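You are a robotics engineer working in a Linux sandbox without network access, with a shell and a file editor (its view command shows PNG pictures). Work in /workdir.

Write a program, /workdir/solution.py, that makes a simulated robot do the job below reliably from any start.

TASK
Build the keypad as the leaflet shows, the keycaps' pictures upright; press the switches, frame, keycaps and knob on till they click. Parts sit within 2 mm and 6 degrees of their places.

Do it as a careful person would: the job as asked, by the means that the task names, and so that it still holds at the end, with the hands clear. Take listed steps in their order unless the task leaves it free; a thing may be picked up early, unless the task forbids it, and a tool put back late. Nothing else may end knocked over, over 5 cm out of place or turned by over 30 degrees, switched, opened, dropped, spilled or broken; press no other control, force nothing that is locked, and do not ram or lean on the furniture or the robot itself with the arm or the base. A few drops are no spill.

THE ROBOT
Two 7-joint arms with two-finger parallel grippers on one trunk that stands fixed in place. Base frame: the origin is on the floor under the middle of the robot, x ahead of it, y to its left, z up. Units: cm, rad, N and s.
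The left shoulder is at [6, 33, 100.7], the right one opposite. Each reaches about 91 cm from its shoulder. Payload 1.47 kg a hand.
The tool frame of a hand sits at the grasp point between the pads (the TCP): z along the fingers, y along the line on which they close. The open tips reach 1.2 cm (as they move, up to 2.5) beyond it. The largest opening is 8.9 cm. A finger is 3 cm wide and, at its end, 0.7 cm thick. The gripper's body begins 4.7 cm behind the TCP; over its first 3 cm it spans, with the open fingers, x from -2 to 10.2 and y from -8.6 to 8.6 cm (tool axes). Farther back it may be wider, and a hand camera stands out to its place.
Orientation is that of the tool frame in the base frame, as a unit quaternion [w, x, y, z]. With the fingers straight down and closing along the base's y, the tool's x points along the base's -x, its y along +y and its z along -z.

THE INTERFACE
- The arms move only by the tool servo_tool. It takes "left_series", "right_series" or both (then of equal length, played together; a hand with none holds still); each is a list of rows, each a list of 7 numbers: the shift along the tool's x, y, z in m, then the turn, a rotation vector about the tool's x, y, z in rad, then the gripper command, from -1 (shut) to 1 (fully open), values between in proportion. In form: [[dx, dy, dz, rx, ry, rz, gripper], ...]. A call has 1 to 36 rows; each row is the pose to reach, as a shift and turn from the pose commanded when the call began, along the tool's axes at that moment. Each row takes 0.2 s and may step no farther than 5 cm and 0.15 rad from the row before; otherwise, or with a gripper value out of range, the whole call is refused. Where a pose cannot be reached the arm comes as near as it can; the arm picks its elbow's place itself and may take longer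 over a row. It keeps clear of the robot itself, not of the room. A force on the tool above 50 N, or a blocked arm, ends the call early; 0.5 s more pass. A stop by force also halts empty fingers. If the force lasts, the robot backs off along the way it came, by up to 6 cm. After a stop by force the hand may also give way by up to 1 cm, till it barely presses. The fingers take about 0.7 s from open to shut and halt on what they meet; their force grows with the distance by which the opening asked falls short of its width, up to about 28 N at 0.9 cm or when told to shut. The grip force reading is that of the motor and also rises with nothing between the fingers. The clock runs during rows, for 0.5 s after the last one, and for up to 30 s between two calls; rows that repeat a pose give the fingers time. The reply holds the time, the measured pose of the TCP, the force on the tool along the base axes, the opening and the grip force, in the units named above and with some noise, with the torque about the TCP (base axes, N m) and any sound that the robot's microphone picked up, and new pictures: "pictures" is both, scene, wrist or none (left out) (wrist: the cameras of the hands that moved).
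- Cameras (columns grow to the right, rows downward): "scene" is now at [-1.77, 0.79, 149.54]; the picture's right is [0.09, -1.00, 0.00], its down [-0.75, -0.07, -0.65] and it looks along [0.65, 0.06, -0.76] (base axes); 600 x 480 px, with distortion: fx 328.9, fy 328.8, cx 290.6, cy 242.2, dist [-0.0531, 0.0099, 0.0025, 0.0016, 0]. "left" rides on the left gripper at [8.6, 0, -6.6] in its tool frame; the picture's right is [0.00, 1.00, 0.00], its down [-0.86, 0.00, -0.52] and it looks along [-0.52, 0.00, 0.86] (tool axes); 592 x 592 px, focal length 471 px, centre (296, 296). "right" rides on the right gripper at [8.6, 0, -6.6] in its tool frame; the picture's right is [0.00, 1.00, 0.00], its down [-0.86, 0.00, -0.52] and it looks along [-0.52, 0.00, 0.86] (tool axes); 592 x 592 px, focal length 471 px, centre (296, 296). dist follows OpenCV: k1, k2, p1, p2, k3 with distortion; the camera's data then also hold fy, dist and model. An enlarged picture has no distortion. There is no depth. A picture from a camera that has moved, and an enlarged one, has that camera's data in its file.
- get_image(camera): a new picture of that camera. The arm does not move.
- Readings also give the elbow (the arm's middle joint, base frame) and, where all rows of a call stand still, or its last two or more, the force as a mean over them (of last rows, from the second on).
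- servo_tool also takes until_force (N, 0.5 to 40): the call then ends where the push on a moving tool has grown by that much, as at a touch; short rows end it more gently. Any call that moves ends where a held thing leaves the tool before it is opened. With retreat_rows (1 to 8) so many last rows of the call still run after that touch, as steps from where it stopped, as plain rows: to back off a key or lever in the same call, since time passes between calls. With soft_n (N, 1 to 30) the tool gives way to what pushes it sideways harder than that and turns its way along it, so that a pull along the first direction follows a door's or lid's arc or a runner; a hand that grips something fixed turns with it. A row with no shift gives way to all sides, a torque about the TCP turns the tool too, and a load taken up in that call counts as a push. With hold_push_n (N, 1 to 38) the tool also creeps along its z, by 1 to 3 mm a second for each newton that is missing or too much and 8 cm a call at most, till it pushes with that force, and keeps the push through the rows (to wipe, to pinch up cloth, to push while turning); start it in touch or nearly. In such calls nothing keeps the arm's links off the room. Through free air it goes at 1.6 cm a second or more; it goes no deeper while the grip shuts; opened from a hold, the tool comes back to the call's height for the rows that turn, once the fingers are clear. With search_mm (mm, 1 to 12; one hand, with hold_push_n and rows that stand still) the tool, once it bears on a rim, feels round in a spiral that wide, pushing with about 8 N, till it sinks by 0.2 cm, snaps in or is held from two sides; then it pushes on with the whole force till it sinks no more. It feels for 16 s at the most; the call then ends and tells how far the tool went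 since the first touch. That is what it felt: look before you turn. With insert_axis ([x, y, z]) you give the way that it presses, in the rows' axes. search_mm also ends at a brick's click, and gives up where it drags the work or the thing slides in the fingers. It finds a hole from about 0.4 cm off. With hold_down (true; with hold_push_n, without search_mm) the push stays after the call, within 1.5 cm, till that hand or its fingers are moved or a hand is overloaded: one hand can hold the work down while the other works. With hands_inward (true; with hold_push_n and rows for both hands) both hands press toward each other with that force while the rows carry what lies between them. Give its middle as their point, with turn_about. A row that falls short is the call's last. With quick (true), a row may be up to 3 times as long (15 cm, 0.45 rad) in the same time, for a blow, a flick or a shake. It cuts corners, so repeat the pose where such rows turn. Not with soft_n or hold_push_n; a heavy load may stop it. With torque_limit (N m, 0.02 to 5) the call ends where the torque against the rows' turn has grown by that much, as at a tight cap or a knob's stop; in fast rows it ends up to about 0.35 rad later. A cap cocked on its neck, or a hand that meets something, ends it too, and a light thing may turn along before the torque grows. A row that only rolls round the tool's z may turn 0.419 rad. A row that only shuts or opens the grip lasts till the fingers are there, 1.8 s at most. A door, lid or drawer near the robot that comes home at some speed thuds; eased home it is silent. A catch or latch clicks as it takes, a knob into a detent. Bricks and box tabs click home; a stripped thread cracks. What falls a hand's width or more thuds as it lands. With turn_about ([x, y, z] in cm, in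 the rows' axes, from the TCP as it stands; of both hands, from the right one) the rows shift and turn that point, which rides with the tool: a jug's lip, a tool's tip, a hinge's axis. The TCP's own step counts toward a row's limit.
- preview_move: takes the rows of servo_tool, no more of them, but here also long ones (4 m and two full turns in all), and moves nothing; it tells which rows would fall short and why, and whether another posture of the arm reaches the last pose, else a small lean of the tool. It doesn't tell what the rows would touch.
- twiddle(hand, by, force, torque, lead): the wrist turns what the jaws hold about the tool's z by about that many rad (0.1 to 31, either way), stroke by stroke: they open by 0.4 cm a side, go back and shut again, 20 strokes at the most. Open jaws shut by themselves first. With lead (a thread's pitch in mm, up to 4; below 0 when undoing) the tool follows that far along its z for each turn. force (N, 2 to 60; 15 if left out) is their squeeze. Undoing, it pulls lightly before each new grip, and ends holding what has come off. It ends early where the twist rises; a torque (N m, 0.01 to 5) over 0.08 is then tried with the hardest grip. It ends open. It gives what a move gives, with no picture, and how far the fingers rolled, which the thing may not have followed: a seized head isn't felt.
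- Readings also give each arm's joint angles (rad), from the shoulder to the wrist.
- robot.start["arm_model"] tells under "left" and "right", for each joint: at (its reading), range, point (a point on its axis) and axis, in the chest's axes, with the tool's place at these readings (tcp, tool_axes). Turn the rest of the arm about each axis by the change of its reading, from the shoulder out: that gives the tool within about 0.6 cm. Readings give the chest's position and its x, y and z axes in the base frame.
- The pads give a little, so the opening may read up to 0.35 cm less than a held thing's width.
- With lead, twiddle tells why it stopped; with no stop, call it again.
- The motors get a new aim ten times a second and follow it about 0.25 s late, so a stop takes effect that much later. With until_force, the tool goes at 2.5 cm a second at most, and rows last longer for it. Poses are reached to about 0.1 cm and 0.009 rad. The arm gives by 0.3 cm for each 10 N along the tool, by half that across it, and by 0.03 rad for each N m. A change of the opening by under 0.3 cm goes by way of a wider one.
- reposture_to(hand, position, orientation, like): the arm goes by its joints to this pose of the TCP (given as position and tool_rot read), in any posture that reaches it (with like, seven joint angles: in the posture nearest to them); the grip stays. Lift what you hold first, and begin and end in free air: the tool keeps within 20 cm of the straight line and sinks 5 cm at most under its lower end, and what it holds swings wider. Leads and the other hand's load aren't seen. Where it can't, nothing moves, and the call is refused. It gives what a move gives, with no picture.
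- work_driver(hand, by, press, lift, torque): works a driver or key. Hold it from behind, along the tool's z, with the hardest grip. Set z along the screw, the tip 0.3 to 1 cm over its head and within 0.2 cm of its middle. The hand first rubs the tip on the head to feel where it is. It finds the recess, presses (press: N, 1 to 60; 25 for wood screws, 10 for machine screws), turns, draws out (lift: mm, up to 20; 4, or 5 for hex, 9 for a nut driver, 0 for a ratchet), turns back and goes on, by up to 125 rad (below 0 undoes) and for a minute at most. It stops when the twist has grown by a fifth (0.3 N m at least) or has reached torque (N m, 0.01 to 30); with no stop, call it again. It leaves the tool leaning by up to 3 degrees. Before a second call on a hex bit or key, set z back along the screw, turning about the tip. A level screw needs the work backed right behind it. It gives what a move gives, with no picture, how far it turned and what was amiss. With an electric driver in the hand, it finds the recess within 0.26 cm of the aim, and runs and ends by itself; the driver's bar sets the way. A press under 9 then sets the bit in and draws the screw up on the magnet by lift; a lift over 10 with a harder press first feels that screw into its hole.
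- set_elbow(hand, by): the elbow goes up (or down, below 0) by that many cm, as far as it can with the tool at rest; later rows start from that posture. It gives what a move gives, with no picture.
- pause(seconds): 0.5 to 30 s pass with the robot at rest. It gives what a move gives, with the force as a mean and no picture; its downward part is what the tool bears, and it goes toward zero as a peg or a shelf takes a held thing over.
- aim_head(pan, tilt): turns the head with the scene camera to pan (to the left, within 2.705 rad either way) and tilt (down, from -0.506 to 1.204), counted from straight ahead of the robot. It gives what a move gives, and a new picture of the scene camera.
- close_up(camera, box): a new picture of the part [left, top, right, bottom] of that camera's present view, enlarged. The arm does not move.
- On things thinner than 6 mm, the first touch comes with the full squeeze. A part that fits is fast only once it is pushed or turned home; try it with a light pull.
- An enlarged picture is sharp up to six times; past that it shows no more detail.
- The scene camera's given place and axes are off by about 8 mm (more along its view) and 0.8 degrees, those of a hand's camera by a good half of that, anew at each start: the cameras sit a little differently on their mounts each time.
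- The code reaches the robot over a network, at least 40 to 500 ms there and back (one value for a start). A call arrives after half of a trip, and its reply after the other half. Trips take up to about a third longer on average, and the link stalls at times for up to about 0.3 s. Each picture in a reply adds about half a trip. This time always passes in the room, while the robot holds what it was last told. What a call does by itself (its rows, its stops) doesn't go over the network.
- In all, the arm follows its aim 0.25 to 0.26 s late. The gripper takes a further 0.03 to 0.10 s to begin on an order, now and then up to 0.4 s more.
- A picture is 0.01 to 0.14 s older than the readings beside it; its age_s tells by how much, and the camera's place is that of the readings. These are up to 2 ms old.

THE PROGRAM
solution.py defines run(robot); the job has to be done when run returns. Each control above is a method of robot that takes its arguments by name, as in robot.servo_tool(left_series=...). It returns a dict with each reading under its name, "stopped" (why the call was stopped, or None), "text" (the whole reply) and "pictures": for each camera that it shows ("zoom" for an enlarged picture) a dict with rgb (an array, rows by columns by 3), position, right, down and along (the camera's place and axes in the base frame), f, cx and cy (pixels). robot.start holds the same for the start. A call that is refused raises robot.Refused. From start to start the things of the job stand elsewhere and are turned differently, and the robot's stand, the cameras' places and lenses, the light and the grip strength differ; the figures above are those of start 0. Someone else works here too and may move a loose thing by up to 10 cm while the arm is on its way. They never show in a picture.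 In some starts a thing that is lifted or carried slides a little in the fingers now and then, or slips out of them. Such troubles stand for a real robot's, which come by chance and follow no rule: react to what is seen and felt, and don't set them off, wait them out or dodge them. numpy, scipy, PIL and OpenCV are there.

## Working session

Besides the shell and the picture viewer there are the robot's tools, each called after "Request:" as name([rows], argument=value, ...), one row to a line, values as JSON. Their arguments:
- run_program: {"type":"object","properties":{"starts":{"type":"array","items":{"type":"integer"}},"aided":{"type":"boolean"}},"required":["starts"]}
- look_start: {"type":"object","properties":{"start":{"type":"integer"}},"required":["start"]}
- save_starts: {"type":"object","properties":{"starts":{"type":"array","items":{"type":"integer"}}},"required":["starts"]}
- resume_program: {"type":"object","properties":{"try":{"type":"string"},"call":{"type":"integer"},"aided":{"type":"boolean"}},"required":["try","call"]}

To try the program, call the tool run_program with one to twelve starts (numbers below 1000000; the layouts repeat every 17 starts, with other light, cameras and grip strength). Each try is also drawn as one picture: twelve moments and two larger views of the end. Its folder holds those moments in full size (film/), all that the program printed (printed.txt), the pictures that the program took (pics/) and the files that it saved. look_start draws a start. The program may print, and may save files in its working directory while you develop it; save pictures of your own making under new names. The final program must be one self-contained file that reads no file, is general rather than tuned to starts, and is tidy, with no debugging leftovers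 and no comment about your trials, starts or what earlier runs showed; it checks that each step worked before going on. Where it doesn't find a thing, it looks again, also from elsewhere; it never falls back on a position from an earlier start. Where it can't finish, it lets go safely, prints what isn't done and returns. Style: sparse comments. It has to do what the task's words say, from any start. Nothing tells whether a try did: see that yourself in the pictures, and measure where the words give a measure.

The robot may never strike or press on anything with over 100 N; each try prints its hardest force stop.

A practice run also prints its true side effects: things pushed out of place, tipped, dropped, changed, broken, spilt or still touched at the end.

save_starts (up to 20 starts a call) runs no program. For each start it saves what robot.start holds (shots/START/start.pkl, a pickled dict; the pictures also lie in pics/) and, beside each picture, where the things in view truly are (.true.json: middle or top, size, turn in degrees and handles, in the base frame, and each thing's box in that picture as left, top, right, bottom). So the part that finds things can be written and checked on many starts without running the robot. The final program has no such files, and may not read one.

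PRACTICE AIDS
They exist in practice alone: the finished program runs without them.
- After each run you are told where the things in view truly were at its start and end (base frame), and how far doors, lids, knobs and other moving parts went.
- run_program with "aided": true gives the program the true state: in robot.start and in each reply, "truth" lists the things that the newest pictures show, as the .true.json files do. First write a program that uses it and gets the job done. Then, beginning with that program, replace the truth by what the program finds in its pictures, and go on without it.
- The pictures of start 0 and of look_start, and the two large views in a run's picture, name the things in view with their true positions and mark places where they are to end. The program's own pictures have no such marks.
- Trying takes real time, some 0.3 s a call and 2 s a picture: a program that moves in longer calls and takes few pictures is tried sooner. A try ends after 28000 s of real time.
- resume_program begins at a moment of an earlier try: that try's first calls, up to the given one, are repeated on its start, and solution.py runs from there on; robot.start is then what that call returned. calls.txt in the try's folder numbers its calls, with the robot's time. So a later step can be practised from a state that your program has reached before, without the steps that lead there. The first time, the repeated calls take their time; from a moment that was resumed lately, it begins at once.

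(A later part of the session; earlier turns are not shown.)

```bash
cd /workdir && sed -n 1500,1991p solution.py
```

```text
        case.at = T

    def keypad_view(self, side):
        place = apply(self.case.at, (0, 0, 11))
        return self.look_from(self.hand.within_reach(tool_pose(place, yaw_of(self.case.at) + side * np.pi / 2), 1))

    # ------------------------------------------------------------ taking and putting down

    def workers(self):
        return [h for h in self.hands if h.calibrated]

    def room_round(self, part):
        """A function that tells how far points are from all other things."""
        things = [(inv(p.at), p.form.shape) for p in self.known(part)] + [(inv(self.rack), rack_shape())]
        fence = self.bench.room()
        return lambda P: np.min([shape.distance(apply(T, P)) for T, shape in things]
                                + [np.maximum(fence(P), P[:, 2] - TABLE - 1)], 0)

    def cost(self, hand, T, grasp, room):
        """How awkward it is to have the tool at T for this grasp."""
        slack = min(hand.slack(T), hand.slack(raised(T, 3)))
        if slack < 0.6:
            return 9 * POSSIBLE
        clear, beyond = room(apply(T, grasp.fingers)).min(), -self.inside(apply(T, grasp.body)).min()
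        bumps = room(apply(T, grasp.back)).min() < 0.4 or apply(T, grasp.corners)[:, 2].min() < TABLE + 0.33
        return (SAFE * ((clear < 0.3) + 0.5 * (clear < 0.1) + 2 * bumps + 2 * (beyond > 7.5))
                + 0.5 * max(0, 5 - slack) + 4 * max(0, 1.2 - clear) + 0.5 * max(0, beyond - 4)
                + 2 * hand.wound_up(T) + 0.4 * (hand is not self.hand) + 2 * sum(apart(T, P) < 1 for P in self.tried))

    def plan_fitting(self, part):
        """The least cost, and with it the hand, the pose of the part (of those that look alike) and the grasp."""
        room, plans = self.room_round(part), []
        turns = [0] if part.long else np.arange(0, 2 * np.pi - 0.01, part.period or np.pi / 6)
        for hand, turn, grasp in itertools.product(self.workers(), turns, fitting_grasps(part)):
            at = part.at @ flat(0, 0, 0, turn)
            take, give = at @ grasp.tool, self.case.at @ shift(*part.seat) @ grasp.tool
            cost = self.cost(hand, take, grasp, room) + 0.2 * abs(hand.roll(take) - hand.roll(give))
            plans.append((cost + 2 * hand.wound_up(give) + POSSIBLE * (hand.slack(give) < 1), hand, at, grasp))
        return min(plans, key=lambda p: p[0])

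    def plan_moving(self, part, grasps):
        room = self.room_round(part)
        return min(((self.cost(hand, part.at @ grasp.tool, grasp, room) + 2 * grasp.risk + 0.3 * part.long * abs(grasp.tool[0, 3])
                     + (0 if grasp.square or part.long else 2 + 6 * abs(grasp.width - part.grip[2])), hand, part.at, grasp)
                    for hand, grasp in itertools.product(self.workers(), grasps)), key=lambda p: p[0])

    def confirm(self, part, at):
        """Makes sure from close by that the part lies as expected, and finds its exact pose."""
        form, view = part.form, self.hand.look(part.corners(at, 1.2))
        start = fit_along(part.shape, at, view)[0] if part.long else at
        T, score = (None, 0.0) if part.name in ICONS and part.upright else form.refit(start, [view])
        if score < 0.85 and part.level:
            T, score = max((T, score + 0.05), find(form, view, at[:3, 3], 1.5), key=lambda f: f[1])
        if score < (0.4 if part.long else 0.5):
            part.lose()
            raise Trouble(f"the {part.name} is not where it was")
        part.at = form.nearest(T, yaw_of(at))
        if norm((part.at - at)[:2, 3]) > 1 or abs(wrap(yaw_of(part.at) - yaw_of(at))) > 0.3:
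            raise Trouble(f"the {part.name} has moved")

    def take(self, part, cost, hand, at, grasp):
        if cost >= POSSIBLE:
            part.lose()
            raise Trouble(f"the {part.name} is out of reach")
        self.tried.append(at @ grasp.tool)
        self.use(hand)
        hand.opening = grasp.width + GAP
        self.fly(hand.within_reach(raised(at @ grasp.tool, 6 if part.long else 4), 0.6))
        self.confirm(part, at)
        G = part.at @ grasp.tool
        hand.go(raised(G, 1.8), step=2)
        squeeze, rise = 0.7 if part.release else 0.9, 0
        if part.size[2] > 0.3 or part.racked:
            if hand.move(G, step=0.3, until_force=4):
                hand.settle(G, [(0, 0, 2.5)], 0.1, 0.06, 6)
        elif hand.move(raised(G, 0.4), step=0.3, until_force=4) and not hand.move(raised(G, -0.35), step=0.15, until_force=2):
            # A sheet is pinched lightly, with the fingertips on what it lies on; they lift the hand as they shut.
            hand.move(raised(hand.aim, -0.1 if grasp.square else 0.1))
            squeeze, rise = 0.3, 0.12
        if hand.tool[2, 3] > G[2, 3] + (0.2 if grasp.square else 0.35):
            self.tried += [G, G @ flat(0, 0, 0, np.pi)] * 2
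            self.doubt_small()
            part.lose()
            raise Trouble(f"the fingers met something beside the {part.name}")
        self.load, self.held = part, inv(raised(hand.tool, rise)) @ part.at
        hand.grip(max(0, grasp.width - squeeze) if grasp.square else 0)
        least = max(hand.opening + 0.12, grasp.width - 0.4) if grasp.square else -1 if part.long else max(0.4, grasp.width - 1.2)
        if not least < hand.width < grasp.width + 0.3:
            self.release(grasp.width + GAP)
            part.lose()
            raise Trouble(f"the {part.name} is not gripped as it should be")
        # The fingers centre and square what they shut on.
        centred = inv(grasp.tool)
        self.held[:3, :3], self.held[1, 3] = centred[:3, :3], centred[1, 3]

    def release(self, width):
        hand, self.load = self.hand, None
        hand.open_to(width, 4)
        hand.move(raised(hand.aim, 0.6), step=0.3)
        hand.move(hand.within_reach(raised(hand.aim, 4), 0.5), step=1.5)

    def lower(self, G):
        """Brings the load over the tool's pose G and down till it touches; tells how far above G that is."""
        hand = self.hand
        self.carry(raised(G, max(0.8, -self.headroom(G))))
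        hand.move(raised(G, 0.7), step=0.5, until_force=4)
        if not hand.stopped:
            hand.move(raised(G, -0.5), step=0.15, until_force=2.5)
        return hand.tool[2, 3] - G[2, 3]

    def put(self, G, play=0.65):
        part = self.load
        if self.lower(G) > (1.0 + 2 * (not part.level) if part.long else play):
            self.doubt_small(part)
            raise Trouble(f"the {part.name} cannot be set down there")
        part.at = G @ self.held
        self.release(self.hand.width + GAP)

    def free_place(self, grasp, turns):
        """The tool's pose that sets the load on bare table within easy reach, at one of these turns from the arm's line."""
        hand, part, grid, places = self.hand, self.load, self.grid(36), []
        room = self.bench.room(self.outlines(part) + [self.case.corners(self.site), self.rack_outline()])
        dx, dy, _ = (grid - hand.shoulder).T
        far, spans = np.hypot(dx, dy), np.arange(20, 100.0)
        axis = np.linspace(-0.5, 0.5, 9)[:, None] * (part.size[0] - part.size[1])
        for turn in turns:
            yaws, ahead = np.arctan2(dy, dx) + turn, flat(*hand.shoulder[:2], TABLE, turn) @ grasp.rest
            P = grid[:, None] + axis * np.c_[np.cos(yaws), np.sin(yaws), 0 * yaws][:, None]
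            slack, outward = np.interp(far, spans, [hand.slack(shift(d) @ ahead) for d in spans]), max(0, ahead[0, 2])
            clear = room(P).min(1) - part.size[1] / 2
            cost = (0.04 * norm(grid - part.at[:3, 3], 1) + 2 * np.maximum(0, 3.3 - clear) + 8 * np.maximum(0, 2.1 - clear)
                    + 2 * np.maximum(0, 1 - self.on_table(P).min(1)) + 3 * np.maximum(0, 3 - slack) + 0.3 * abs(turn - turns[0])
                    + np.maximum(0, far - 63 - 5 * outward) + np.maximum(0, 46 + 19 * outward - far))
            places += [(cost[k], flat(*grid[k], yaws[k]) @ grasp.rest) for k in cost.argsort()[:80]]
        room = self.room_round(part)
        G = min(sorted(places, key=lambda p: p[0])[:120], key=lambda p: p[0] + self.cost(hand, p[1], grasp, room))[1]
        self.tried.append(G)
        lowest = min(apply(G @ self.held, part.form.shape.points)[:, 2].min(), apply(G, grasp.corners)[:, 2].min() - 0.4)
        return raised(G, TABLE - lowest)

    def grid(self, span):
        steps = np.arange(-span, span, 1.0)
        return np.array([(x, y, 0) for x in steps for y in steps]) + (*self.hub[:2], TABLE)

    def draw_away(self, part):
        """Draws the keypad away from a part that lies against it, if that can help."""
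        case, (x, y, _) = self.case, apply(inv(self.case.at), part.at[:3, 3])
        way = np.array([np.clip(x, -6, 6) - x if abs(y) < 2.4 else 0, -y * (abs(y) >= 2.4), 0])
        goal = case.at @ shift(*way * (4 if part.long else 2.5) / max(norm(way), 1e-6))
        if (not norm(way) or self.aside(apply(part.at, part.form.shape.points)).min() > 1.6
                or apart(goal, self.site) > STRAY - 0.3 or self.on_table(goal[:3, 3]) < -3):
            return False
        self.take(case, *self.plan_moving(case, moving_grasps(case)))
        self.hand.move(shift(*(goal - case.at)[:3, 3]) @ self.hand.aim, step=0.5, until_force=12)
        case.at = flat(*(self.hand.tool @ self.held)[:2, 3], TABLE, yaw_of(case.at))
        self.release(self.hand.width + GAP)
        part.lose()
        return True

    def relocate(self, part):
        """Puts the part where it is easy to take, or else a small one that is in the way."""
        plan = self.plan_moving(part, moving_grasps(part))
        if (plan[0] >= SAFE or part.tries > 5) and self.draw_away(part):
            return
        if plan[0] >= SAFE:
            fingers = apply(part.at @ plan[3].tool, plan[3].fingers)
            near = [p for p in self.known(part) if not p.long and norm((fingers - p.at[:3, 3])[:, :2], 1).min() < 1.8]
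            options = [(p, self.plan_moving(p, moving_grasps(p))) for p in near]
            part, plan = next((option for option in options if option[1][0] < SAFE), (part, plan))
        self.take(part, *plan)
        slot = part.nearest(self.rack @ shift(0, -2, RACK - TABLE), yaw_of(part.at)) @ inv(self.held)
        if part.name == "frame" and part.racked and self.hand.slack(slot) > 3:
            self.put(slot)
        else:
            turns = np.array([0, 0.4, -0.4, 0.8, -0.8, 1.2, -1.2, 1.6, -1.6] if part.long else [0])
            self.put(self.free_place(plan[3], turns + yaw_of(part.at) - self.hand.bearing(part.at[:3, 3])))
            part.at[2, 3] = TABLE
        part.placed = True
        if not part.level:
            part.lose()

    def set_aside(self, grasp):
        """Puts the load down as this grasp would, and looks how it has come to rest."""
        part = self.load
        self.put(self.free_place(grasp, [0]), 1.4)
        part.lose()
        self.examine(part.last[:3, 3])

    def stand_up(self, part):
        """Tips a fallen part by nearly a quarter turn."""
        plan = self.plan_moving(part, righting_grasps(part))
        if plan[0] >= (POSSIBLE if part.placed else SAFE):
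            return self.relocate(part)
        self.take(part, *plan)
        self.set_aside(corner_grasp(0.8, np.pi, -1.05, part.grip[2]))

    def pick_off(self, part):
        """Looks for a small part that has fallen on the keypad and sets it aside; tells whether there was one."""
        hand, case = self.hand, self.case
        views = self.look_at(case.at[:3, 3], (0.2, 1.4, 2.6, 3.8, 5.0), 2, 17)
        self.see_keypad(views[0])
        spots = np.mgrid[-7.35:7.4:0.15, -2.4:2.5:0.15, 1.05:4.6:0.15].reshape(3, -1).T
        spots = spots[np.abs(case.shape.distance(spots) - 0.7) < 0.42]
        lookalikes = [p.corners(case.at @ shift(*p.seat), 0.1) for p in self.parts
                      if not p.long and p not in self.loose and part.likeness(p.tint) > 0.3]
        scores = patch_scores(part, views, apply(case.at, spots), lookalikes)
        for k in range(3):
            spot = spots[scores.argmax()]
            if scores.max() < 0.2 + 0.1 * k:
                break
            scores[norm((spots - spot)[:, :2], 1) < 1.1] = 0
            G = min((case.at @ T for T in pinches(case.shape, spot)),
                    key=lambda T: T[2, 3] + 0.2 * norm((T[:3, 3] - apply(case.at, spot))[:2]) + 9 * (hand.slack(T) < 1)
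                    + 0.3 * sum(apart(self.easier(T), P) < 2 for P in self.tried))
            self.tried.append(self.easier(G))
            if self.pinch(self.tried[-1]):
                part.at, part.form = case.at @ shift(*spot - part.size[2] / 2 * UP), part
                self.load, self.held = part, inv(hand.tool) @ part.at
                self.set_aside(Grasp(inv(self.held), hand.width))
                return True
        return False

    def pinch(self, G):
        """Shuts the fingers at G step by step, so that nothing is squeezed away; tells whether they hold something."""
        hand = self.hand
        hand.opening = PINCH
        self.fly(raised(G, 3))
        if hand.move(G, step=0.3, until_force=3) or hand.tool[2, 3] < G[2, 3] + 0.3:
            hand.move(raised(hand.aim, 0.1 * bool(hand.stopped)))
            for width in np.arange(PINCH - 1, 0.3, -0.4):
                hand.grip(width)
                if hand.width > width + 0.3:
                    return True
        self.release(PINCH)
        return False

    def recover(self):
        """Puts back what the hand still holds, and lets go."""
        hand, part = self.hand, self.load
        if part is not None:
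            hand.open_to(hand.opening, 3)
            try:
                if hand.gripping:
                    self.lower(part.at @ inv(self.held))
            except self.mishaps:
                hand.open_to(hand.opening, 3)
                if hand.gripping:
                    hand.move(raised(hand.aim, -8), step=0.4, until_force=3)
            if not hand.gripping or apart(hand.tool @ self.held, part.at) > 1:
                part.at = hand.tool @ self.held
                part.lose()
        self.release(hand.opening if part is None else max(hand.width, hand.opening + 0.9) + GAP)

    # ------------------------------------------------------------ the case

    def choose_site(self, case):
        """A place for the case that the hands reach well, facing the robot, with the fewest parts in the way."""
        hands = [h for h in self.hands
                 if any(h is min(self.hands, key=lambda g: norm(p.at[:3, 3] - g.shoulder)) for p in self.loose)]
        for hand in hands:
            if not hand.calibrated:
                self.use(hand)
        board, plate = self.parts[2:4]
        self.rack = board.at @ flat(0, 0, TABLE - RACK, np.pi * ((inv(board.at) @ plate.at)[1, 3] < 0)) @ shift(y=5)
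        for part in self.loose:
            if part.long:
                part.at = part.nearest(part.at, yaw_of(board.at))
        self.bench.fixed &= ~self.bench.covered([self.rack_outline(1.5)])
        small = np.array([p.at[:3, 3] for p in self.loose if not p.long])
        room, grid = self.bench.room([p.corners(p.at) for p in self.loose if p.long] + [self.rack_outline()]), self.grid(25)
        rim = np.array([(x, y, 0) for x in np.linspace(-7.6, 7.6, 9) for y in (-2.6, 0, 2.6)])
        front, sites = np.arctan2(self.hub[1], self.hub[0]) - np.pi / 2, []
        for turn in np.linspace(-1.5, 1.5, 13):
            R = flat(0, 0, 0, front + turn)
            P = grid[:, None] + apply(R, rim)
            far = np.array([norm((P[:, [4, 22]] - h.shoulder)[..., :2], 2) for h in hands])
            gap, depth = case.gap(apply(inv(R), small - grid[:, None])), self.on_table(P).min(1)
            cost = (0.7 * abs(turn) + 3 * np.maximum(0, far.max((0, 2)) - 66) + 3 * np.maximum(0, 44 - far.min((0, 2)))
                    + 6 * np.maximum(0, 2 - room(P).min(1)) + 4 * np.maximum(0, -1 - depth) + 0.3 * np.maximum(0, 3 - depth)
                    + (3 * (gap < 2.6) + 0.4 * np.clip(4 - gap, 0, 1.4)).sum(1))
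            sites.append((cost.min(), shift(*grid[cost.argmin()]) @ R))
        self.site = min(sites, key=lambda s: s[0])[1]

    def place_case(self, case):
        self.take(case, *self.plan_moving(case, moving_grasps(case)))
        self.put(self.site @ inv(self.held))
        views = [self.keypad_view(side) for side in (1, -1)]
        self.see_keypad(views[1])
        self.face_case(views)

    # ------------------------------------------------------------ fitting

    def sight(self):
        """Looks at the load and at the keypad in one picture, and brings both poses up to date."""
        hand, part, case = self.hand, self.load, self.case
        seat = shift(*part.seat)
        offsets = [(x, y, 6) for x in (0, -0.9, 0.9) for y in (-7, 7, -6, 6)] if part.long else [(0, 0, 3)]
        self.carry(max((case.at @ shift(*offset) @ seat @ inv(self.held) for offset in offsets),
                       key=lambda T: 9 * self.mate_gap([T]) + min(2, hand.slack(T)) - 0.01 * apart(T, hand.aim)))
        view, expected = hand.look(), hand.tool @ self.held
        if part.long:
            T, agree = fit_along(part.shape, expected, view)
            sagging = fit(part.shape, T, [view], (TZ, RY, TX, TY, RZ), 0.2)[0]
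            T, agree = max((T, agree - 0.05), fit(part.shape, sagging, [view], PLANAR, 0.05), key=lambda f: f[1])
        else:
            close = hand.look(np.vstack([part.corners(expected, 0.5), part.corners(case.at @ seat, 1.5)]))
            T, agree = fit(part.shape, expected, [close], part.freedoms, 0.25)
        if agree < 0.45 or norm((T - expected)[:3, 3]) > (0.25 if part.long else 0.13):
            raise Trouble(f"the {part.name} has slid in the fingers")
        self.see_keypad(view, [(part.shape, T)])
        if not part.long:
            case.at = fit(case.shape, case.at, [close], (TX, TY), 0.05, [(part.shape, T)])[0]
        self.held = inv(hand.tool) @ T

    def line_up(self):
        """Brings the load just over its seat; gives the tool's pose with the load at home, and points to steer by."""
        hand, part = self.hand, self.load
        home = self.case.at @ shift(*part.seat) @ inv(self.held)
        marks = apply(self.held, [(-6.4, 0, 0), (6.4, 0, 0)] if part.long else [(0, 0, 0)])
        if part.long:
            hand.travel(raised(home, 4), 2.5, self.steer)
        hand.go(raised(home, 3), raised(home, part.lip + 0.25), step=1.5)
        hand.settle(raised(home, part.lip + 0.25), marks, 0.04 if part.long else 0.025)
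        return home, marks

    def touch(self, G, force=2.5, opening=0.0):
        """Presses the fingertips on the keypad; tells how far above the pose G they meet it."""
        hand, G = self.hand, self.easier(G)
        if apart(hand.aim, G) > 1.5:
            hand.opening = opening
            hand.go(raised(hand.aim, max(0, TABLE + 8.5 - hand.aim[2, 3])))
            hand.travel(raised(G, TABLE + 8.5 - G[2, 3]))
        hand.go(raised(G, 1.5), step=2)
        hand.move(raised(G, 0.4), step=0.3, until_force=force)
        if not hand.stopped:
            hand.move(raised(G, -0.3 - 0.04 * force), step=0.08, until_force=force)
        return hand.tool[2, 3] - G[2, 3]

    def feel(self, x, yaw, height, force=2.5, opening=0.0):
        """By how much the keypad is higher at x than it should be."""
        return self.touch(self.case.at @ tool_pose((x, 0, height + tip_length(opening)), yaw), force, opening)

    def drag(self, T, steps):
        """Draws the fingertips over what they touch, by these steps along the axes of T."""
        start = self.hand.aim
        self.hand.send([shift(*T[:3, :2] @ step) @ start for step in [(0, 0)] * 4 + steps], hold_push_n=3)

    def rub(self, x, size):
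        """Works the plate toward the keypad's other end and to both sides."""
        steps = [(0.5, 0), (1, 0), (1, 0.5), (1, 1), (1, 1), (1, 0), (1, -0.5), (1, -1), (1, -1), (1, 0)]
        self.drag(self.case.at, [(-np.sign(x) * a * size, b * min(size, 0.3)) for a, b in steps])

    def sweep(self, x, side):
        """Shoves what rests on the ledge into the well with a fingertip's edge, at one side or (0) at the end."""
        edge = self.case.at @ (flat(x, 1.35 * side, LEDGE, (1 - side) * np.pi / 2) if side
                               else flat(6.5 * np.sign(x), 0, LEDGE, -np.sign(x) * np.pi / 2))
        tips = tool_pose((0, 0, tip_length(0)), 0)
        poses = [edge @ pose((0, 0.25, 0), (-lean, 0, 0)) @ shift(y=-0.7 * np.sign(lean)) @ tips
                 for lean in (0.45, 0.3, -0.55 if side else 0.2)]
        self.touch(max(poses, key=lambda T: min(1, self.hand.slack(raised(T, 3)))))
        self.drag(edge, [(0, -y) for y in (0.08, 0.16, 0.24, 0.32, 0.4, 0.45, 0.45)])

    def bed(self, part):
        """Makes sure that a part that is laid in lies flat, and eases an end that has caught into its place."""
        (spots, yaw), top = FEELS[part.name], part.seat[2] + part.face[0, 2]
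        part.lose()
        for k in range(10):
            highs = [self.feel(x, yaw, top) for x in spots]
            if max(np.abs(highs)) < 0.12:
                return
            if k == 9 or not -0.12 < min(highs) <= max(highs) < part.lip:
                raise Trouble(f"the {part.name} does not lie flat in its place")
            x = spots[np.argmax(highs)]
            if part.name == "plate":
                self.feel(x, yaw, top)
                self.rub(x, 0.3 + 0.1 * (k % 3))
            else:
                self.sweep(x, (0, 1, -1)[k % 3])

    def lay(self, part):
        """Lets a thin part drop into the case from as low as the fingers allow."""
        hand = self.hand
        home, marks = self.line_up()
        height = TABLE + part.release + tip_length(part.grip[2]) - home[2, 3]
        for x, y in ((0, 0), (0, 0), (-0.06, 0), (0.06, 0), (0, 0.06), (0, -0.06)):
            G = shift(*self.case.at[:3, :3] @ (x, y, height)) @ home
            if hand.move(G, step=0.3, until_force=3):
                hand.settle(G, marks, 0.03, 0.05)
            if not hand.stopped:
                break
            hand.go(raised(G, 0.45))
        self.release(part.grip[2] + 0.7)
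        part.at = self.case.at @ shift(*part.seat)

    def press(self, part):
        """Presses the part on till it clicks."""
        hand, clicks = self.hand, self.hand.clicks
        home = self.line_up()[0]

        def outside():
            miss = (hand.tool - home)[:3, 3]
            return hand.clicks == clicks and (miss[2] > 0.55 * part.lip or norm(miss[:2]) > 0.55)

        hand.move(raised(home, -1.2), step=0.1, until_force=part.force)
        if outside():
            hand.send([hand.aim] * 4, hold_push_n=part.force + 4, search_mm=3)
        if outside():
            raise Trouble(f"the {part.name} does not go on")
        self.release(part.grip[2] + 0.9)
        if hand.clicks == clicks:
            yaw, opening = (0, 3.2) if part.long else (np.pi / 2, 0)
            high = self.feel(part.seat[0], yaw, part.seat[2] + part.size[2], 30, opening)
            if hand.clicks == clicks and abs(high) > 0.1:
                part.at = self.case.at @ shift(*part.seat + high * UP)
                raise Trouble(f"the {part.name} does not click")

    def laid_in(self, part):
        """Whether a thin part is within the case's rim."""
        ends = np.array([(-6.4, 0, 0), (6.4, 0, 0)])
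        T = inv(self.case.at) @ part.nearest(part.at, yaw_of(self.case.at))
        return part.release and np.abs(apply(T, ends) - ends)[:, :2].max() < 0.6

    def install(self, part):
        if not self.laid_in(part):
            plan = self.plan_fitting(part) if part.upright else None
            if plan is None or plan[0] >= (POSSIBLE if part.placed else SAFE):
                return self.stand_up(part) if part.form.tilt else self.relocate(part)
            self.take(part, *plan)
            self.sight()
            (self.lay if part.release else self.press)(part)
        if part.release:
            self.bed(part)
        self.loose.remove(part)
        self.case.take_on(part)
        self.tried = []

    def next_step(self):
        """The part to deal with next, and how."""
        for part in [self.case] + self.loose:
            if part.at is None:
                return part, self.locate
        if self.site is None:
            return self.case, self.choose_site
        if self.case.level and apart(self.case.at, self.site) < STRAY:
            return self.loose[0], self.install
        for part in self.loose:
            if not part.long and self.case.gap(apply(inv(self.site), part.at[:3, 3])) < 2.4:
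                return part, self.relocate
        return self.case, self.place_case

    def attempt(self, step, subject):
        try:
            step(subject)
        except self.mishaps as trouble:
            print(trouble)
            self.recover()

    def advance(self):
        part, step = self.next_step()
        part.tries += 1
        if part.tries > 16:
            raise Stuck(f"the {part.name} could not be fitted")
        self.attempt(step, part)

    def inspect(self):
        """Reads the pictures on the finished keypad."""
        view = self.keypad_view(1)
        self.see_keypad(view)
        for part in self.parts:
            if part.name in ICONS:
                seat = self.case.at @ shift(*part.seat)
                icon, T, _ = read_icon(view, seat[:3, 3], 0.3)
                if icon != part.name or apart(T, seat) > 1.5:
                    raise Stuck(f"the {part.name} keycap does not show upright in its place")


def run(robot):
    job = Job(robot)
    try:
        job.survey()
        while job.loose:
            job.advance()
        job.inspect()
        print("The keypad is built.")
    except (Stuck, *job.mishaps) as trouble:
        print(f"Not finished: {trouble}. Not fitted: {', '.join(part.name for part in job.loose) or 'nothing'}.")
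    finally:
        try:
            job.recover()
            job.park()
        except job.mishaps as trouble:
            print(f"The hand is not parked: {trouble}")
```

Request:
run_program(starts=[612,613,614,615,616,617,618,619,620,624,625,628], aided=false)

```text
start 612: the program ran to its end; ended at 1303 s after 680 calls; force stops 0; side effects: none; picture: runs/040_start612/film.png
truly, at the start (base frame, cm): keypad case middle [62.7, 7.6, 72.9], turned -57.0 degrees; damping pad middle [54.7, 27.1, 73.9], turned -83.0 degrees; circuit board middle [61.6, 27.9, 74.9], turned -83.0 degrees; brass plate middle [69.1, 28.9, 73.9], turned -83.0 degrees; key switch middle [51.1, 0.9, 72.8], turned -30.0 degrees; keycap middle [76.6, -16.0, 72.6], turned 117.0 degrees; key switch middle [60.3, -8.9, 72.8], turned -7.0 degrees; keycap middle [63.5, -14.2, 72.6], turned 42.0 degrees; key switch middle [81.7, -18.6, 72.8], turned 104.0 degrees; keycap middle [71.7, -15.4, 72.6], turned 127.0 degrees; key switch middle [63.9, -5.9, 72.8], turned -73.0 degrees; keycap middle [55.8, -15.0, 72.6], turned 18.0 degrees; key switch middle [68.1, -9.6, 72.8], turned 114.0 degrees; keycap middle [63.8, -22.0, 72.6], turned 102.0 degrees; top frame middle [77.8, 29.9, 74.2], turned -83.0 degrees; volume knob middle [80.8, -3.7, 72.9], turned -125.0 degrees
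truly, at the end (base frame, cm): keypad case middle [56.9, 3.0, 72.9], turned -87.0 degrees; circuit board middle [57.0, 2.9, 73.9], turned -87.0 degrees; brass plate middle [56.9, 3.0, 73.6], turned -86.0 degrees; key switch middle [57.1, 0.5, 74.0], turned -86.0 degrees; keycap middle [56.6, 8.1, 75.0], turned -87.0 degrees; key switch middle [56.9, 2.4, 74.0], turned 3.0 degrees; keycap middle [56.7, 6.2, 75.0], turned -87.0 degrees; key switch middle [56.7, 6.2, 74.0], turned 94.0 degrees; keycap middle [56.8, 4.3, 75.0], turned -87.0 degrees; key switch middle [56.6, 8.1, 74.0], turned 4.0 degrees; keycap middle [56.9, 2.4, 75.0], turned -86.0 degrees; key switch middle [56.8, 4.3, 74.0], turned 93.0 degrees; keycap middle [57.1, 0.5, 75.0], turned -87.0 degrees; top frame middle [56.9, 3.0, 73.9], turned -87.0 degrees; volume knob middle [57.3, -2.1, 74.8], turned -122.0 degrees; parts rest middle [66.6, 28.6, 72.9], turned -83.0 degrees
the left hand did not get through (stopped in row 8 (left hand): the held thing left the tool; the commanded pose is now the measured one)
the left hand did not arrive (stopped in row 6 (left hand): the held thing left the tool; the commanded pose is now the measured one)
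The keypad is built.

start 613: the program ran to its end; ended at 1348 s after 660 calls; force stops 0; side effects: none; picture: runs/040_start613/film.png
truly, at the start (base frame, cm): keypad case middle [70.0, -6.0, 72.9], turned -90.0 degrees; damping pad middle [57.4, 18.1, 73.9], turned -88.0 degrees; circuit board middle [64.4, 18.3, 74.9], turned -88.0 degrees; brass plate middle [71.9, 18.5, 73.9], turned -88.0 degrees; key switch middle [75.6, -22.5, 72.8], turned 84.0 degrees; keycap middle [69.5, -18.6, 72.6], turned -81.0 degrees; key switch middle [52.2, -24.0, 72.8], turned -151.0 degrees; keycap middle [78.7, -7.6, 72.6], turned -5.0 degrees; key switch middle [72.0, -33.7, 72.8], turned 66.0 degrees; keycap middle [64.3, -1.2, 72.6], turned 79.0 degrees; key switch middle [52.1, -9.9, 72.8], turned -57.0 degrees; keycap middle [56.5, -8.4, 72.6], turned -51.0 degrees; key switch middle [63.3, -33.8, 72.8], turned 120.0 degrees; keycap middle [59.5, -4.6, 72.6], turned 95.0 degrees; top frame middle [80.7, 18.7, 74.2], turned -88.0 degrees; volume knob middle [81.0, 1.6, 72.9], turned 109.0 degrees
truly, at the end (base frame, cm): keypad case middle [54.7, 2.3, 72.9], turned -100.0 degrees; circuit board middle [54.8, 2.3, 73.9], turned -100.0 degrees; brass plate middle [54.8, 2.2, 73.6], turned -100.0 degrees; key switch middle [54.6, 1.6, 74.0], turned 79.0 degrees; keycap middle [55.7, 7.2, 75.0], turned -101.0 degrees; key switch middle [55.3, 5.4, 74.0], turned -100.0 degrees; keycap middle [55.3, 5.4, 75.0], turned -100.0 degrees; key switch middle [54.3, -0.3, 74.0], turned 79.0 degrees; keycap middle [55.0, 3.5, 75.0], turned -101.0 degrees; key switch middle [55.7, 7.2, 74.0], turned -10.0 degrees; keycap middle [54.6, 1.6, 75.0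], turned -101.0 degrees; key switch middle [55.0, 3.5, 74.0], turned 170.0 degrees; keycap middle [54.3, -0.3, 75.0], turned -100.0 degrees; top frame middle [54.7, 2.3, 73.9], turned -100.0 degrees; volume knob middle [53.9, -2.7, 74.8], turned 98.0 degrees; parts rest middle [69.4, 18.4, 72.9], turned -88.0 degrees
the switch is not where it was
the exit has slid in the fingers
The keypad is built.

start 614: the program ran to its end; ended at 1349 s after 708 calls; force stops 0; side effects: none; picture: runs/040_start614/film.png
truly, at the start (base frame, cm): keypad case middle [57.4, 12.5, 72.9], turned 177.0 degrees; damping pad middle [53.9, 24.3, 73.9], turned -90.0 degrees; circuit board middle [60.9, 24.4, 74.9], turned -90.0 degrees; brass plate middle [68.4, 24.4, 73.9], turned -90.0 degrees; key switch middle [76.0, -12.2, 72.8], turned 53.0 degrees; keycap middle [62.1, -7.3, 72.6], turned -102.0 degrees; key switch middle [73.7, -23.8, 72.8], turned 1.0 degrees; keycap middle [68.8, 0.9, 72.6], turned -8.0 degrees; key switch middle [68.3, 8.0, 72.8], turned 81.0 degrees; keycap middle [78.0, -5.9, 72.6], turned -4.0 degrees; key switch middle [52.0, 1.4, 72.8], turned -107.0 degrees; keycap middle [68.5, -8.8, 72.6], turned 46.0 degrees; key switch middle [52.5, -15.1, 72.8], turned -80.0 degrees; keycap middle [58.8, 2.4, 72.6], turned 144.0 degrees; top frame middle [77.2, 24.5, 74.2], turned -90.0 degrees; volume knob middle [59.0, -11.7, 72.9], turned -144.0 degrees
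truly, at the end (base frame, cm): keypad case middle [58.0, 4.9, 72.9], turned -65.0 degrees; circuit board middle [58.1, 4.9, 73.9], turned -65.0 degrees; brass plate middle [58.0, 4.8, 73.6], turned -65.0 degrees; key switch middle [57.5, 6.0, 74.0], turned 116.0 degrees; keycap middle [55.9, 9.4, 75.1], turned -65.0 degrees; key switch middle [59.1, 2.5, 74.0], turned 26.0 degrees; keycap middle [56.7, 7.7, 75.0], turned -65.0 degrees; key switch middle [58.3, 4.3, 74.0], turned 113.0 degrees; keycap middle [57.5, 6.0, 75.0], turned -65.0 degrees; key switch middle [55.9, 9.4, 74.1], turned -62.0 degrees; keycap middle [58.3, 4.3, 75.0], turned -64.0 degrees; key switch middle [56.7, 7.7, 74.1], turned -64.0 degrees; keycap middle [59.1, 2.5, 75.0], turned -65.0 degrees; top frame middle [58.0, 4.9, 73.9], turned -65.0 degrees; volume knob middle [60.2, 0.3, 74.8], turned -149.0 degrees; parts rest middle [65.9, 24.4, 72.9], turned -90.0 degrees
The keypad is built.

start 615: the program ran to its end; ended at 1120 s after 611 calls; force stops 0; side effects: none; picture: runs/040_start615/film.png
truly, at the start (base frame, cm): keypad case middle [55.9, -43.1, 72.9], turned -135.0 degrees; damping pad middle [58.9, -18.3, 73.9], turned -127.0 degrees; circuit board middle [64.5, -22.4, 74.9], turned -127.0 degrees; brass plate middle [70.5, -26.9, 73.9], turned -127.0 degrees; key switch middle [37.3, -48.1, 72.8], turned 138.0 degrees; keycap middle [35.5, -64.9, 72.6], turned -123.0 degrees; key switch middle [50.0, -34.2, 72.8], turned 85.0 degrees; key switch middle [50.5, -24.0, 72.8], turned -166.0 degrees; keycap middle [37.7, -55.1, 72.6], turned 14.0 degrees; key switch middle [40.4, -50.2, 72.8], turned -107.0 degrees; key switch middle [44.0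, -60.6, 72.8], turned -15.0 degrees; keycap middle [62.5, -50.4, 72.6], turned 90.0 degrees; top frame middle [77.6, -32.2, 74.2], turned -127.0 degrees; volume knob middle [44.8, -43.3, 72.9], turned -138.0 degrees; leaflet middle [70.3, -67.3, 85.3], turned -130.0 degrees
truly, at the end (base frame, cm): keypad case middle [55.5, -36.5, 72.9], turned -110.0 degrees; damping pad middle [55.5, -36.5, 72.6], turned -110.0 degrees; circuit board middle [55.5, -36.4, 73.9], turned -110.0 degrees; brass plate middle [55.5, -36.4, 73.6], turned -110.0 degrees; key switch middle [55.3, -37.0, 74.0], turned 70.0 degrees; keycap middle [57.3, -31.7, 75.0], turned -111.0 degrees; keycap middle [56.6, -33.4, 75.0], turned -111.0 degrees; key switch middle [56.6, -33.4, 74.0], turned 160.0 degrees; keycap middle [56.0, -35.2, 75.0], turned -110.0 degrees; keycap middle [55.3, -37.0, 75.0], turned -110.0 degrees; key switch middle [54.7, -38.8, 74.0], turned -21.0 degrees; keycap middle [54.7, -38.8, 75.0], turned -111.0 degrees; top frame middle [55.5, -36.5, 73.9], turned -110.0 degrees; volume knob middle [53.7, -41.1, 74.8], turned -127.0 degrees; parts rest middle [68.5, -25.4, 72.9], turned -127.0 degrees
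the switch has slid in the fingers
the right hand did not arrive (stopped in row 6 (right hand): the held thing left the tool; the commanded pose is now the measured one)
The keypad is built.

start 616: the program ran to its end; ended at 1146 s after 619 calls; force stops 0; side effects: none; picture: runs/040_start616/film.png
truly, at the start (base frame, cm): keypad case middle [70.0, -6.0, 72.9], turned -90.0 degrees; damping pad middle [57.0, 15.1, 73.9], turned -68.0 degrees; circuit board middle [63.5, 17.7, 74.9], turned -68.0 degrees; brass plate middle [70.4, 20.6, 73.9], turned -68.0 degrees; key switch middle [61.5, 2.7, 72.8], turned -108.0 degrees; keycap middle [54.9, -38.4, 72.6], turned 164.0 degrees; key switch middle [53.9, 4.9, 72.8], turned -68.0 degrees; keycap middle [74.1, -36.3, 72.6], turned -175.0 degrees; key switch middle [62.2, -9.7, 72.8], turned -57.0 degrees; keycap middle [64.3, -27.9, 72.6], turned -124.0 degrees; key switch middle [76.2, -21.3, 72.8], turned -125.0 degrees; keycap middle [76.0, -28.0, 72.6], turned 7.0 degrees; key switch middle [79.9, -0.4, 72.8], turned 55.0 degrees; keycap middle [63.8, -4.2, 72.6], turned -32.0 degrees; top frame middle [78.5, 23.9, 74.2], turned -68.0 degrees; volume knob middle [53.4, -16.9, 72.9], turned -18.0 degrees
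truly, at the end (base frame, cm): keypad case middle [54.8, -6.5, 72.9], turned -97.0 degrees; circuit board middle [54.9, -6.5, 73.9], turned -97.0 degrees; brass plate middle [54.9, -6.5, 73.6], turned -97.0 degrees; key switch middle [54.6, -9.0, 74.0], turned 174.0 degrees; keycap middle [55.5, -1.5, 75.0], turned -97.0 degrees; key switch middle [54.8, -7.1, 74.0], turned 173.0 degrees; keycap middle [55.3, -3.4, 75.0], turned -97.0 degrees; key switch middle [55.5, -1.5, 74.0], turned -7.0 degrees; keycap middle [55.0, -5.3, 75.0], turned -97.0 degrees; key switch middle [55.3, -3.4, 74.0], turned 173.0 degrees; keycap middle [54.8, -7.1, 75.0], turned -97.0 degrees; key switch middle [55.0, -5.3, 74.0], turned 83.0 degrees; keycap middle [54.6, -9.0, 75.0], turned -97.0 degrees; top frame middle [54.8, -6.5, 73.9], turned -97.0 degrees; volume knob middle [54.3, -11.5, 74.8], turned 3.0 degrees; parts rest middle [68.1, 19.6, 72.9], turned -68.0 degrees
the knob is not where it was
The keypad is built.

start 617: the program ran to its end; ended at 1612 s after 706 calls; force stops 0; side effects: none; picture: runs/040_start617/film.png
truly, at the start (base frame, cm): keypad case middle [70.0, 4.0, 72.9], turned -90.0 degrees; damping pad middle [57.7, 26.1, 73.9], turned -95.0 degrees; circuit board middle [64.6, 25.5, 74.9], turned -95.0 degrees; brass plate middle [72.1, 24.9, 73.9], turned -95.0 degrees; key switch middle [55.2, 14.5, 72.8], turned 50.0 degrees; keycap middle [67.9, -18.0, 72.6], turned -59.0 degrees; key switch middle [63.6, 0.6, 72.8], turned -155.0 degrees; keycap middle [81.0, -3.5, 72.6], turned -82.0 degrees; key switch middle [59.4, 14.6, 72.8], turned -6.0 degrees; keycap middle [57.3, -0.9, 72.6], turned 94.0 degrees; key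 switch middle [54.5, 3.2, 72.8], turned -57.0 degrees; keycap middle [82.4, -21.5, 72.6], turned 54.0 degrees; key switch middle [65.1, -23.7, 72.8], turned -28.0 degrees; keycap middle [81.8, 11.5, 72.6], turned 144.0 degrees; top frame middle [80.9, 24.2, 74.2], turned -95.0 degrees; volume knob middle [56.9, -18.0, 72.9], turned -128.0 degrees
truly, at the end (base frame, cm): keypad case middle [56.9, 1.7, 72.9], turned -88.0 degrees; circuit board middle [56.9, 1.8, 73.9], turned -88.0 degrees; brass plate middle [57.0, 1.8, 73.6], turned -88.0 degrees; keycap middle [56.8, 6.9, 75.0], turned -89.0 degrees; keycap middle [56.9, 5.0, 75.0], turned -89.0 degrees; keycap middle [56.9, 3.1, 75.0], turned -88.0 degrees; keycap middle [57.0, 1.2, 75.0], turned -88.0 degrees; key switch middle [57.0, -0.7, 74.0], turned 1.0 degrees; keycap middle [57.0, -0.7, 75.0], turned -88.0 degrees; top frame middle [56.9, 1.7, 73.9], turned -88.0 degrees; volume knob middle [57.1, -3.3, 74.8], turned -126.0 degrees; parts rest middle [69.6, 25.1, 72.9], turned -95.0 degrees
The keypad is built.

start 618: the program ran to its end; ended at 1461 s after 678 calls; force stops 0; side effects: none; picture: runs/040_start618/film.png
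truly, at the start (base frame, cm): keypad case middle [66.9, 2.1, 72.9], turned -114.0 degrees; damping pad middle [57.3, 25.5, 73.9], turned -102.0 degrees; circuit board middle [64.2, 24.1, 74.9], turned -102.0 degrees; brass plate middle [71.5, 22.5, 73.9], turned -102.0 degrees; key switch middle [55.5, 9.4, 72.8], turned 136.0 degrees; keycap middle [81.0, -5.1, 72.6], turned -133.0 degrees; key switch middle [58.2, -7.1, 72.8], turned -37.0 degrees; keycap middle [56.4, -14.4, 72.6], turned 102.0 degrees; key switch middle [85.8, 0.2, 72.8], turned 105.0 degrees; keycap middle [73.7, -29.9, 72.6], turned 40.0 degrees; key switch middle [76.8, 2.2, 72.8], turned -108.0 degrees; keycap middle [53.7, -6.2, 72.6], turned -145.0 degrees; key switch middle [66.0, -23.1, 72.8], turned 171.0 degrees; keycap middle [73.4, -23.3, 72.6], turned 31.0 degrees; top frame middle [80.1, 20.7, 74.2], turned -102.0 degrees; volume knob middle [57.3, -21.9, 72.9], turned 46.0 degrees
truly, at the end (base frame, cm): keypad case middle [58.9, 3.9, 72.9], turned -65.0 degrees; circuit board middle [58.9, 3.9, 73.9], turned -65.0 degrees; brass plate middle [58.9, 3.9, 73.6], turned -66.0 degrees; key switch middle [56.8, 8.5, 74.0], turned -155.0 degrees; keycap middle [56.8, 8.5, 75.0], turned -66.0 degrees; key switch middle [57.6, 6.8, 74.0], turned -155.0 degrees; keycap middle [57.6, 6.8, 75.0], turned -66.0 degrees; key switch middle [59.1, 3.3, 74.0], turned 115.0 degrees; keycap middle [58.4, 5.1, 75.0], turned -66.0 degrees; key switch middle [59.9, 1.6, 74.0], turned -66.0 degrees; keycap middle [59.1, 3.3, 75.0], turned -66.0 degrees; key switch middle [58.4, 5.1, 74.0], turned -155.0 degrees; keycap middle [59.9, 1.6, 75.0], turned -66.0 degrees; top frame middle [58.9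, 3.9, 73.9], turned -66.0 degrees; volume knob middle [61.0, -0.7, 74.8], turned 71.0 degrees; parts rest middle [69.1, 23.0, 72.9], turned -102.0 degrees
the board has slid in the fingers
the plate has moved
the plate has moved
the plate has moved
the switch is not where it was
the switch has slid in the fingers
the frame has slid in the fingers
The keypad is built.

start 619: the program ran to its end; ended at 1234 s after 666 calls; force stops 0; side effects: none; picture: runs/040_start619/film.png
truly, at the start (base frame, cm): keypad case middle [63.3, 1.7, 72.9], turned -172.0 degrees; damping pad middle [54.5, 28.9, 73.9], turned -98.0 degrees; circuit board middle [61.4, 27.9, 74.9], turned -98.0 degrees; brass plate middle [68.9, 27.0, 73.9], turned -98.0 degrees; key switch middle [58.4, -14.7, 72.8], turned 117.0 degrees; keycap middle [65.0, -18.1, 72.6], turned -42.0 degrees; key switch middle [54.8, -27.1, 72.8], turned 25.0 degrees; keycap middle [51.5, -19.4, 72.6], turned 48.0 degrees; key switch middle [80.4, -5.1, 72.8], turned -18.0 degrees; keycap middle [59.8, -5.6, 72.6], turned 134.0 degrees; key switch middle [67.7, -13.7, 72.8], turned -91.0 degrees; keycap middle [62.4, -31.7, 72.6], turned -136.0 degrees; key switch middle [59.3, -19.4, 72.8], turned -51.0 degrees; keycap middle [78.4, 13.0, 72.6], turned -156.0 degrees; top frame middle [77.6, 25.8, 74.2], turned -98.0 degrees; volume knob middle [61.0, 8.8, 72.9], turned 91.0 degrees
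truly, at the end (base frame, cm): keypad case middle [53.8, -1.7, 72.9], turned -100.0 degrees; circuit board middle [53.8, -1.7, 73.9], turned -100.0 degrees; brass plate middle [53.8, -1.7, 73.6], turned -100.0 degrees; key switch middle [53.7, -2.3, 74.0], turned 171.0 degrees; keycap middle [54.7, 3.4, 75.0], turned -101.0 degrees; key switch middle [54.1, -0.4, 74.0], turned 80.0 degrees; keycap middle [54.4, 1.5, 75.0], turned -100.0 degrees; key switch middle [53.4, -4.1, 74.0], turned -9.0 degrees; keycap middle [54.1, -0.4, 75.0], turned -100.0 degrees; key switch middle [54.7, 3.4, 74.0], turned -100.0 degrees; keycap middle [53.7, -2.3, 75.0], turned -100.0 degrees; key switch middle [54.4, 1.5, 74.0], turned -11.0 degrees; keycap middle [53.4, -4.1, 75.0], turned -100.0 degrees; top frame middle [53.8, -1.7, 73.9], turned -100.0 degrees; volume knob middle [53.0, -6.7, 74.8], turned 81.0 degrees; parts rest middle [66.4, 27.3, 72.9], turned -98.0 degrees
The keypad is built.

start 620: the program ran to its end; ended at 1436 s after 756 calls; force stops 0; side effects: none; picture: runs/040_start620/film.png
truly, at the start (base frame, cm): keypad case middle [58.8, 7.8, 72.9], turned 87.0 degrees; damping pad middle [56.1, 24.4, 73.9], turned -81.0 degrees; circuit board middle [63.0, 25.4, 74.9], turned -81.0 degrees; brass plate middle [70.4, 26.6, 73.9], turned -81.0 degrees; key switch middle [81.6, 4.4, 72.8], turned -108.0 degrees; keycap middle [74.8, -22.4, 72.6], turned 155.0 degrees; key switch middle [65.3, -13.8, 72.8], turned 125.0 degrees; keycap middle [80.5, 12.9, 72.6], turned -128.0 degrees; key switch middle [82.8, -14.0, 72.8], turned 79.0 degrees; keycap middle [62.8, -21.4, 72.6], turned 89.0 degrees; key switch middle [68.7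, 1.6, 72.8], turned -98.0 degrees; keycap middle [64.3, -7.4, 72.6], turned 140.0 degrees; key switch middle [64.7, -30.8, 72.8], turned 20.0 degrees; keycap middle [59.6, -11.1, 72.6], turned -14.0 degrees; top frame middle [79.1, 27.9, 74.2], turned -81.0 degrees; volume knob middle [56.8, -4.0, 72.9], turned 68.0 degrees
truly, at the end (base frame, cm): keypad case middle [60.1, 2.6, 72.9], turned -72.0 degrees; circuit board middle [60.2, 2.5, 73.9], turned -72.0 degrees; brass plate middle [60.1, 2.5, 73.6], turned -72.0 degrees; key switch middle [60.9, 0.1, 74.0], turned -161.0 degrees; keycap middle [58.5, 7.4, 75.0], turned -71.0 degrees; key switch middle [59.1, 5.6, 74.1], turned 111.0 degrees; keycap middle [59.1, 5.6, 75.0], turned -72.0 degrees; key switch middle [60.3, 1.9, 74.0], turned 110.0 degrees; keycap middle [59.7, 3.7, 75.0], turned -72.0 degrees; key switch middle [58.5, 7.4, 74.1], turned 21.0 degrees; keycap middle [60.3, 2.0, 75.0], turned -71.0 degrees; key switch middle [59.7, 3.7, 74.0], turned 19.0 degrees; keycap middle [60.9, 0.1, 75.0], turned -72.0 degrees; top frame middle [60.1, 2.6, 73.9], turned -72.0 degrees; volume knob middle [61.8, -2.3, 74.8], turned 147.0 degrees; parts rest middle [67.9, 26.2, 72.9], turned -81.0 degrees
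the switch is not where it was
The keypad is built.

start 624: the program ran to its end; ended at 1089 s after 593 calls; force stops 0; side effects: none; picture: runs/040_start624/film.png
truly, at the start (base frame, cm): keypad case middle [70.0, -1.0, 72.9], turned -90.0 degrees; damping pad middle [57.9, 24.3, 73.9], turned -90.0 degrees; circuit board middle [64.9, 24.3, 74.9], turned -90.0 degrees; brass plate middle [72.4, 24.4, 73.9], turned -90.0 degrees; key switch middle [75.6, 3.4, 73.0], turned -64.0 degrees; keycap middle [58.4, -9.8, 72.6], turned -92.0 degrees; key switch middle [70.8, -13.9, 72.8], turned -144.0 degrees; keycap middle [68.8, -23.1, 72.6], turned -50.0 degrees; key switch middle [72.7, -27.3, 72.8], turned 98.0 degrees; keycap middle [62.3, -4.9, 72.6], turned -105.0 degrees; key switch middle [66.3, -14.3, 72.8], turned -55.0 degrees; keycap middle [57.7, -18.5, 72.6], turned 55.0 degrees; key switch middle [83.0, -9.4, 72.8], turned 4.0 degrees; keycap middle [69.4, -32.9, 72.6], turned 8.0 degrees; top frame middle [81.2, 24.4, 74.2], turned -90.0 degrees; volume knob middle [53.2, -23.3, 72.9], turned -155.0 degrees
truly, at the end (base frame, cm): keypad case middle [56.8, 1.7, 72.9], turned -101.0 degrees; circuit board middle [56.9, 1.8, 73.9], turned -101.0 degrees; brass plate middle [56.9, 1.8, 73.6], turned -101.0 degrees; key switch middle [56.4, -0.7, 74.0], turned -101.0 degrees; keycap middle [57.9, 6.8, 75.0], turned -101.0 degrees; key switch middle [56.7, 1.2, 74.0], turned 169.0 degrees; keycap middle [57.5, 4.9, 75.0], turned -101.0 degrees; key switch middle [57.9, 6.8, 74.0], turned 78.0 degrees; keycap middle [57.1, 3.0, 75.0], turned -102.0 degrees; key switch middle [57.5, 4.9, 74.0], turned -12.0 degrees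; keycap middle [56.7, 1.2, 75.0], turned -102.0 degrees; key switch middle [57.1, 3.0, 74.0], turned -12.0 degrees; keycap middle [56.4, -0.7, 75.0], turned -101.0 degrees; top frame middle [56.8, 1.7, 73.9], turned -101.0 degrees; volume knob middle [56.0, -3.2, 74.8], turned -137.0 degrees; parts rest middle [69.9, 24.4, 72.9], turned -90.0 degrees
the switch has moved
The keypad is built.

start 625: the program ran to its end; ended at 1155 s after 604 calls; force stops 0; side effects: none; picture: runs/040_start625/film.png
truly, at the start (base frame, cm): keypad case middle [55.9, -43.1, 72.9], turned -135.0 degrees; damping pad middle [60.9, -14.9, 73.9], turned -135.0 degrees; circuit board middle [65.9, -19.8, 74.9], turned -135.0 degrees; brass plate middle [71.2, -25.1, 73.9], turned -135.0 degrees; key switch middle [45.6, -67.3, 72.8], turned 96.0 degrees; keycap middle [32.9, -52.1, 72.6], turned -85.0 degrees; key switch middle [30.8, -42.7, 72.8], turned -15.0 degrees; keycap middle [50.5, -37.9, 72.6], turned 126.0 degrees; key switch middle [59.9, -66.1, 72.8], turned 12.0 degrees; keycap middle [38.7, -43.3, 72.6], turned 28.0 degrees; key switch middle [42.5, -50.2, 72.8], turned -168.0 degrees; keycap middle [35.9, -49.6, 72.6], turned -52.0 degrees; key switch middle [46.5, -30.2, 72.8], turned -4.0 degrees; keycap middle [58.1, -32.6, 72.6], turned -111.0 degrees; top frame middle [77.5, -31.3, 74.2], turned -135.0 degrees; volume knob middle [50.7, -58.7, 72.9], turned -77.0 degrees
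truly, at the end (base frame, cm): keypad case middle [61.9, -54.2, 72.9], turned -116.0 degrees; damping pad middle [61.9, -54.1, 72.6], turned -116.0 degrees; circuit board middle [61.9, -54.2, 73.9], turned -116.0 degrees; brass plate middle [61.9, -54.2, 73.6], turned -116.0 degrees; key switch middle [62.5, -53.0, 74.0], turned 62.0 degrees; keycap middle [64.2, -49.6, 75.0], turned -117.0 degrees; key switch middle [63.3, -51.3, 74.0], turned -26.0 degrees; keycap middle [63.3, -51.3, 75.0], turned -117.0 degrees; key switch middle [60.8, -56.4, 74.0], turned -27.0 degrees; keycap middle [62.5, -53.0, 75.0], turned -116.0 degrees; key switch middle [61.7, -54.7, 74.0], turned 153.0 degrees; keycap middle [61.7, -54.7, 75.0], turned -116.0 degrees; key switch middle [64.2, -49.6, 74.0], turned -26.0 degrees; keycap middle [60.8, -56.4, 75.0], turned -117.0 degrees; top frame middle [61.9, -54.2, 73.9], turned -116.0 degrees; volume knob middle [59.7, -58.7, 74.8], turned -73.0 degrees
the right hand did not get through (stopped in row 16 (right hand): the held thing left the tool; the commanded pose is now the measured one)
The keypad is built.

start 628: the program ran to its end; ended at 990 s after 566 calls; force stops 0; side effects: none; picture: runs/040_start628/film.png
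truly, at the start (base frame, cm): keypad case middle [55.9, -43.1, 72.9], turned -135.0 degrees; damping pad middle [63.9, -16.9, 73.9], turned -127.0 degrees; circuit board middle [69.5, -21.1, 74.9], turned -127.0 degrees; brass plate middle [75.5, -25.6, 73.9], turned -127.0 degrees; key switch middle [49.5, -36.0, 72.8], turned 152.0 degrees; keycap middle [51.4, -60.8, 72.6], turned 96.0 degrees; key switch middle [35.6, -49.0, 72.8], turned -27.0 degrees; keycap middle [45.7, -51.0, 72.6], turned -15.0 degrees; key switch middle [37.2, -39.3, 72.8], turned -22.0 degrees; keycap middle [32.0, -47.3, 72.6], turned -55.0 degrees; key switch middle [46.5, -43.9, 72.8], turned -126.0 degrees; keycap middle [65.4, -34.4, 72.6], turned 108.0 degrees; key switch middle [37.1, -60.7, 72.8], turned -133.0 degrees; keycap middle [42.3, -36.4, 72.6], turned 154.0 degrees; top frame middle [82.5, -30.9, 74.2], turned -127.0 degrees; volume knob middle [45.2, -33.4, 72.9], turned 113.0 degrees
truly, at the end (base frame, cm): keypad case middle [55.8, -33.7, 72.9], turned -103.0 degrees; damping pad middle [55.8, -33.7, 72.6], turned -103.0 degrees; circuit board middle [55.9, -33.7, 73.9], turned -103.0 degrees; brass plate middle [55.8, -33.7, 73.6], turned -103.0 degrees; key switch middle [56.6, -30.5, 74.0], turned -103.0 degrees; keycap middle [57.0, -28.7, 75.0], turned -104.0 degrees; key switch middle [55.7, -34.3, 74.0], turned -102.0 degrees; keycap middle [56.6, -30.5, 75.0], turned -104.0 degrees; key switch middle [56.1, -32.4, 74.0], turned -13.0 degrees; keycap middle [56.1, -32.4, 75.0], turned -104.0 degrees; key switch middle [57.0, -28.7, 74.0], turned -105.0 degrees; keycap middle [55.7, -34.2, 75.0], turned -103.0 degrees; key switch middle [55.3, -36.1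, 74.0], turned -104.0 degrees; keycap middle [55.3, -36.1, 75.0], turned -104.0 degrees; top frame middle [55.8, -33.7, 73.9], turned -103.0 degrees; volume knob middle [54.7, -38.6, 74.8], turned 99.0 degrees
The keypad is built.
```

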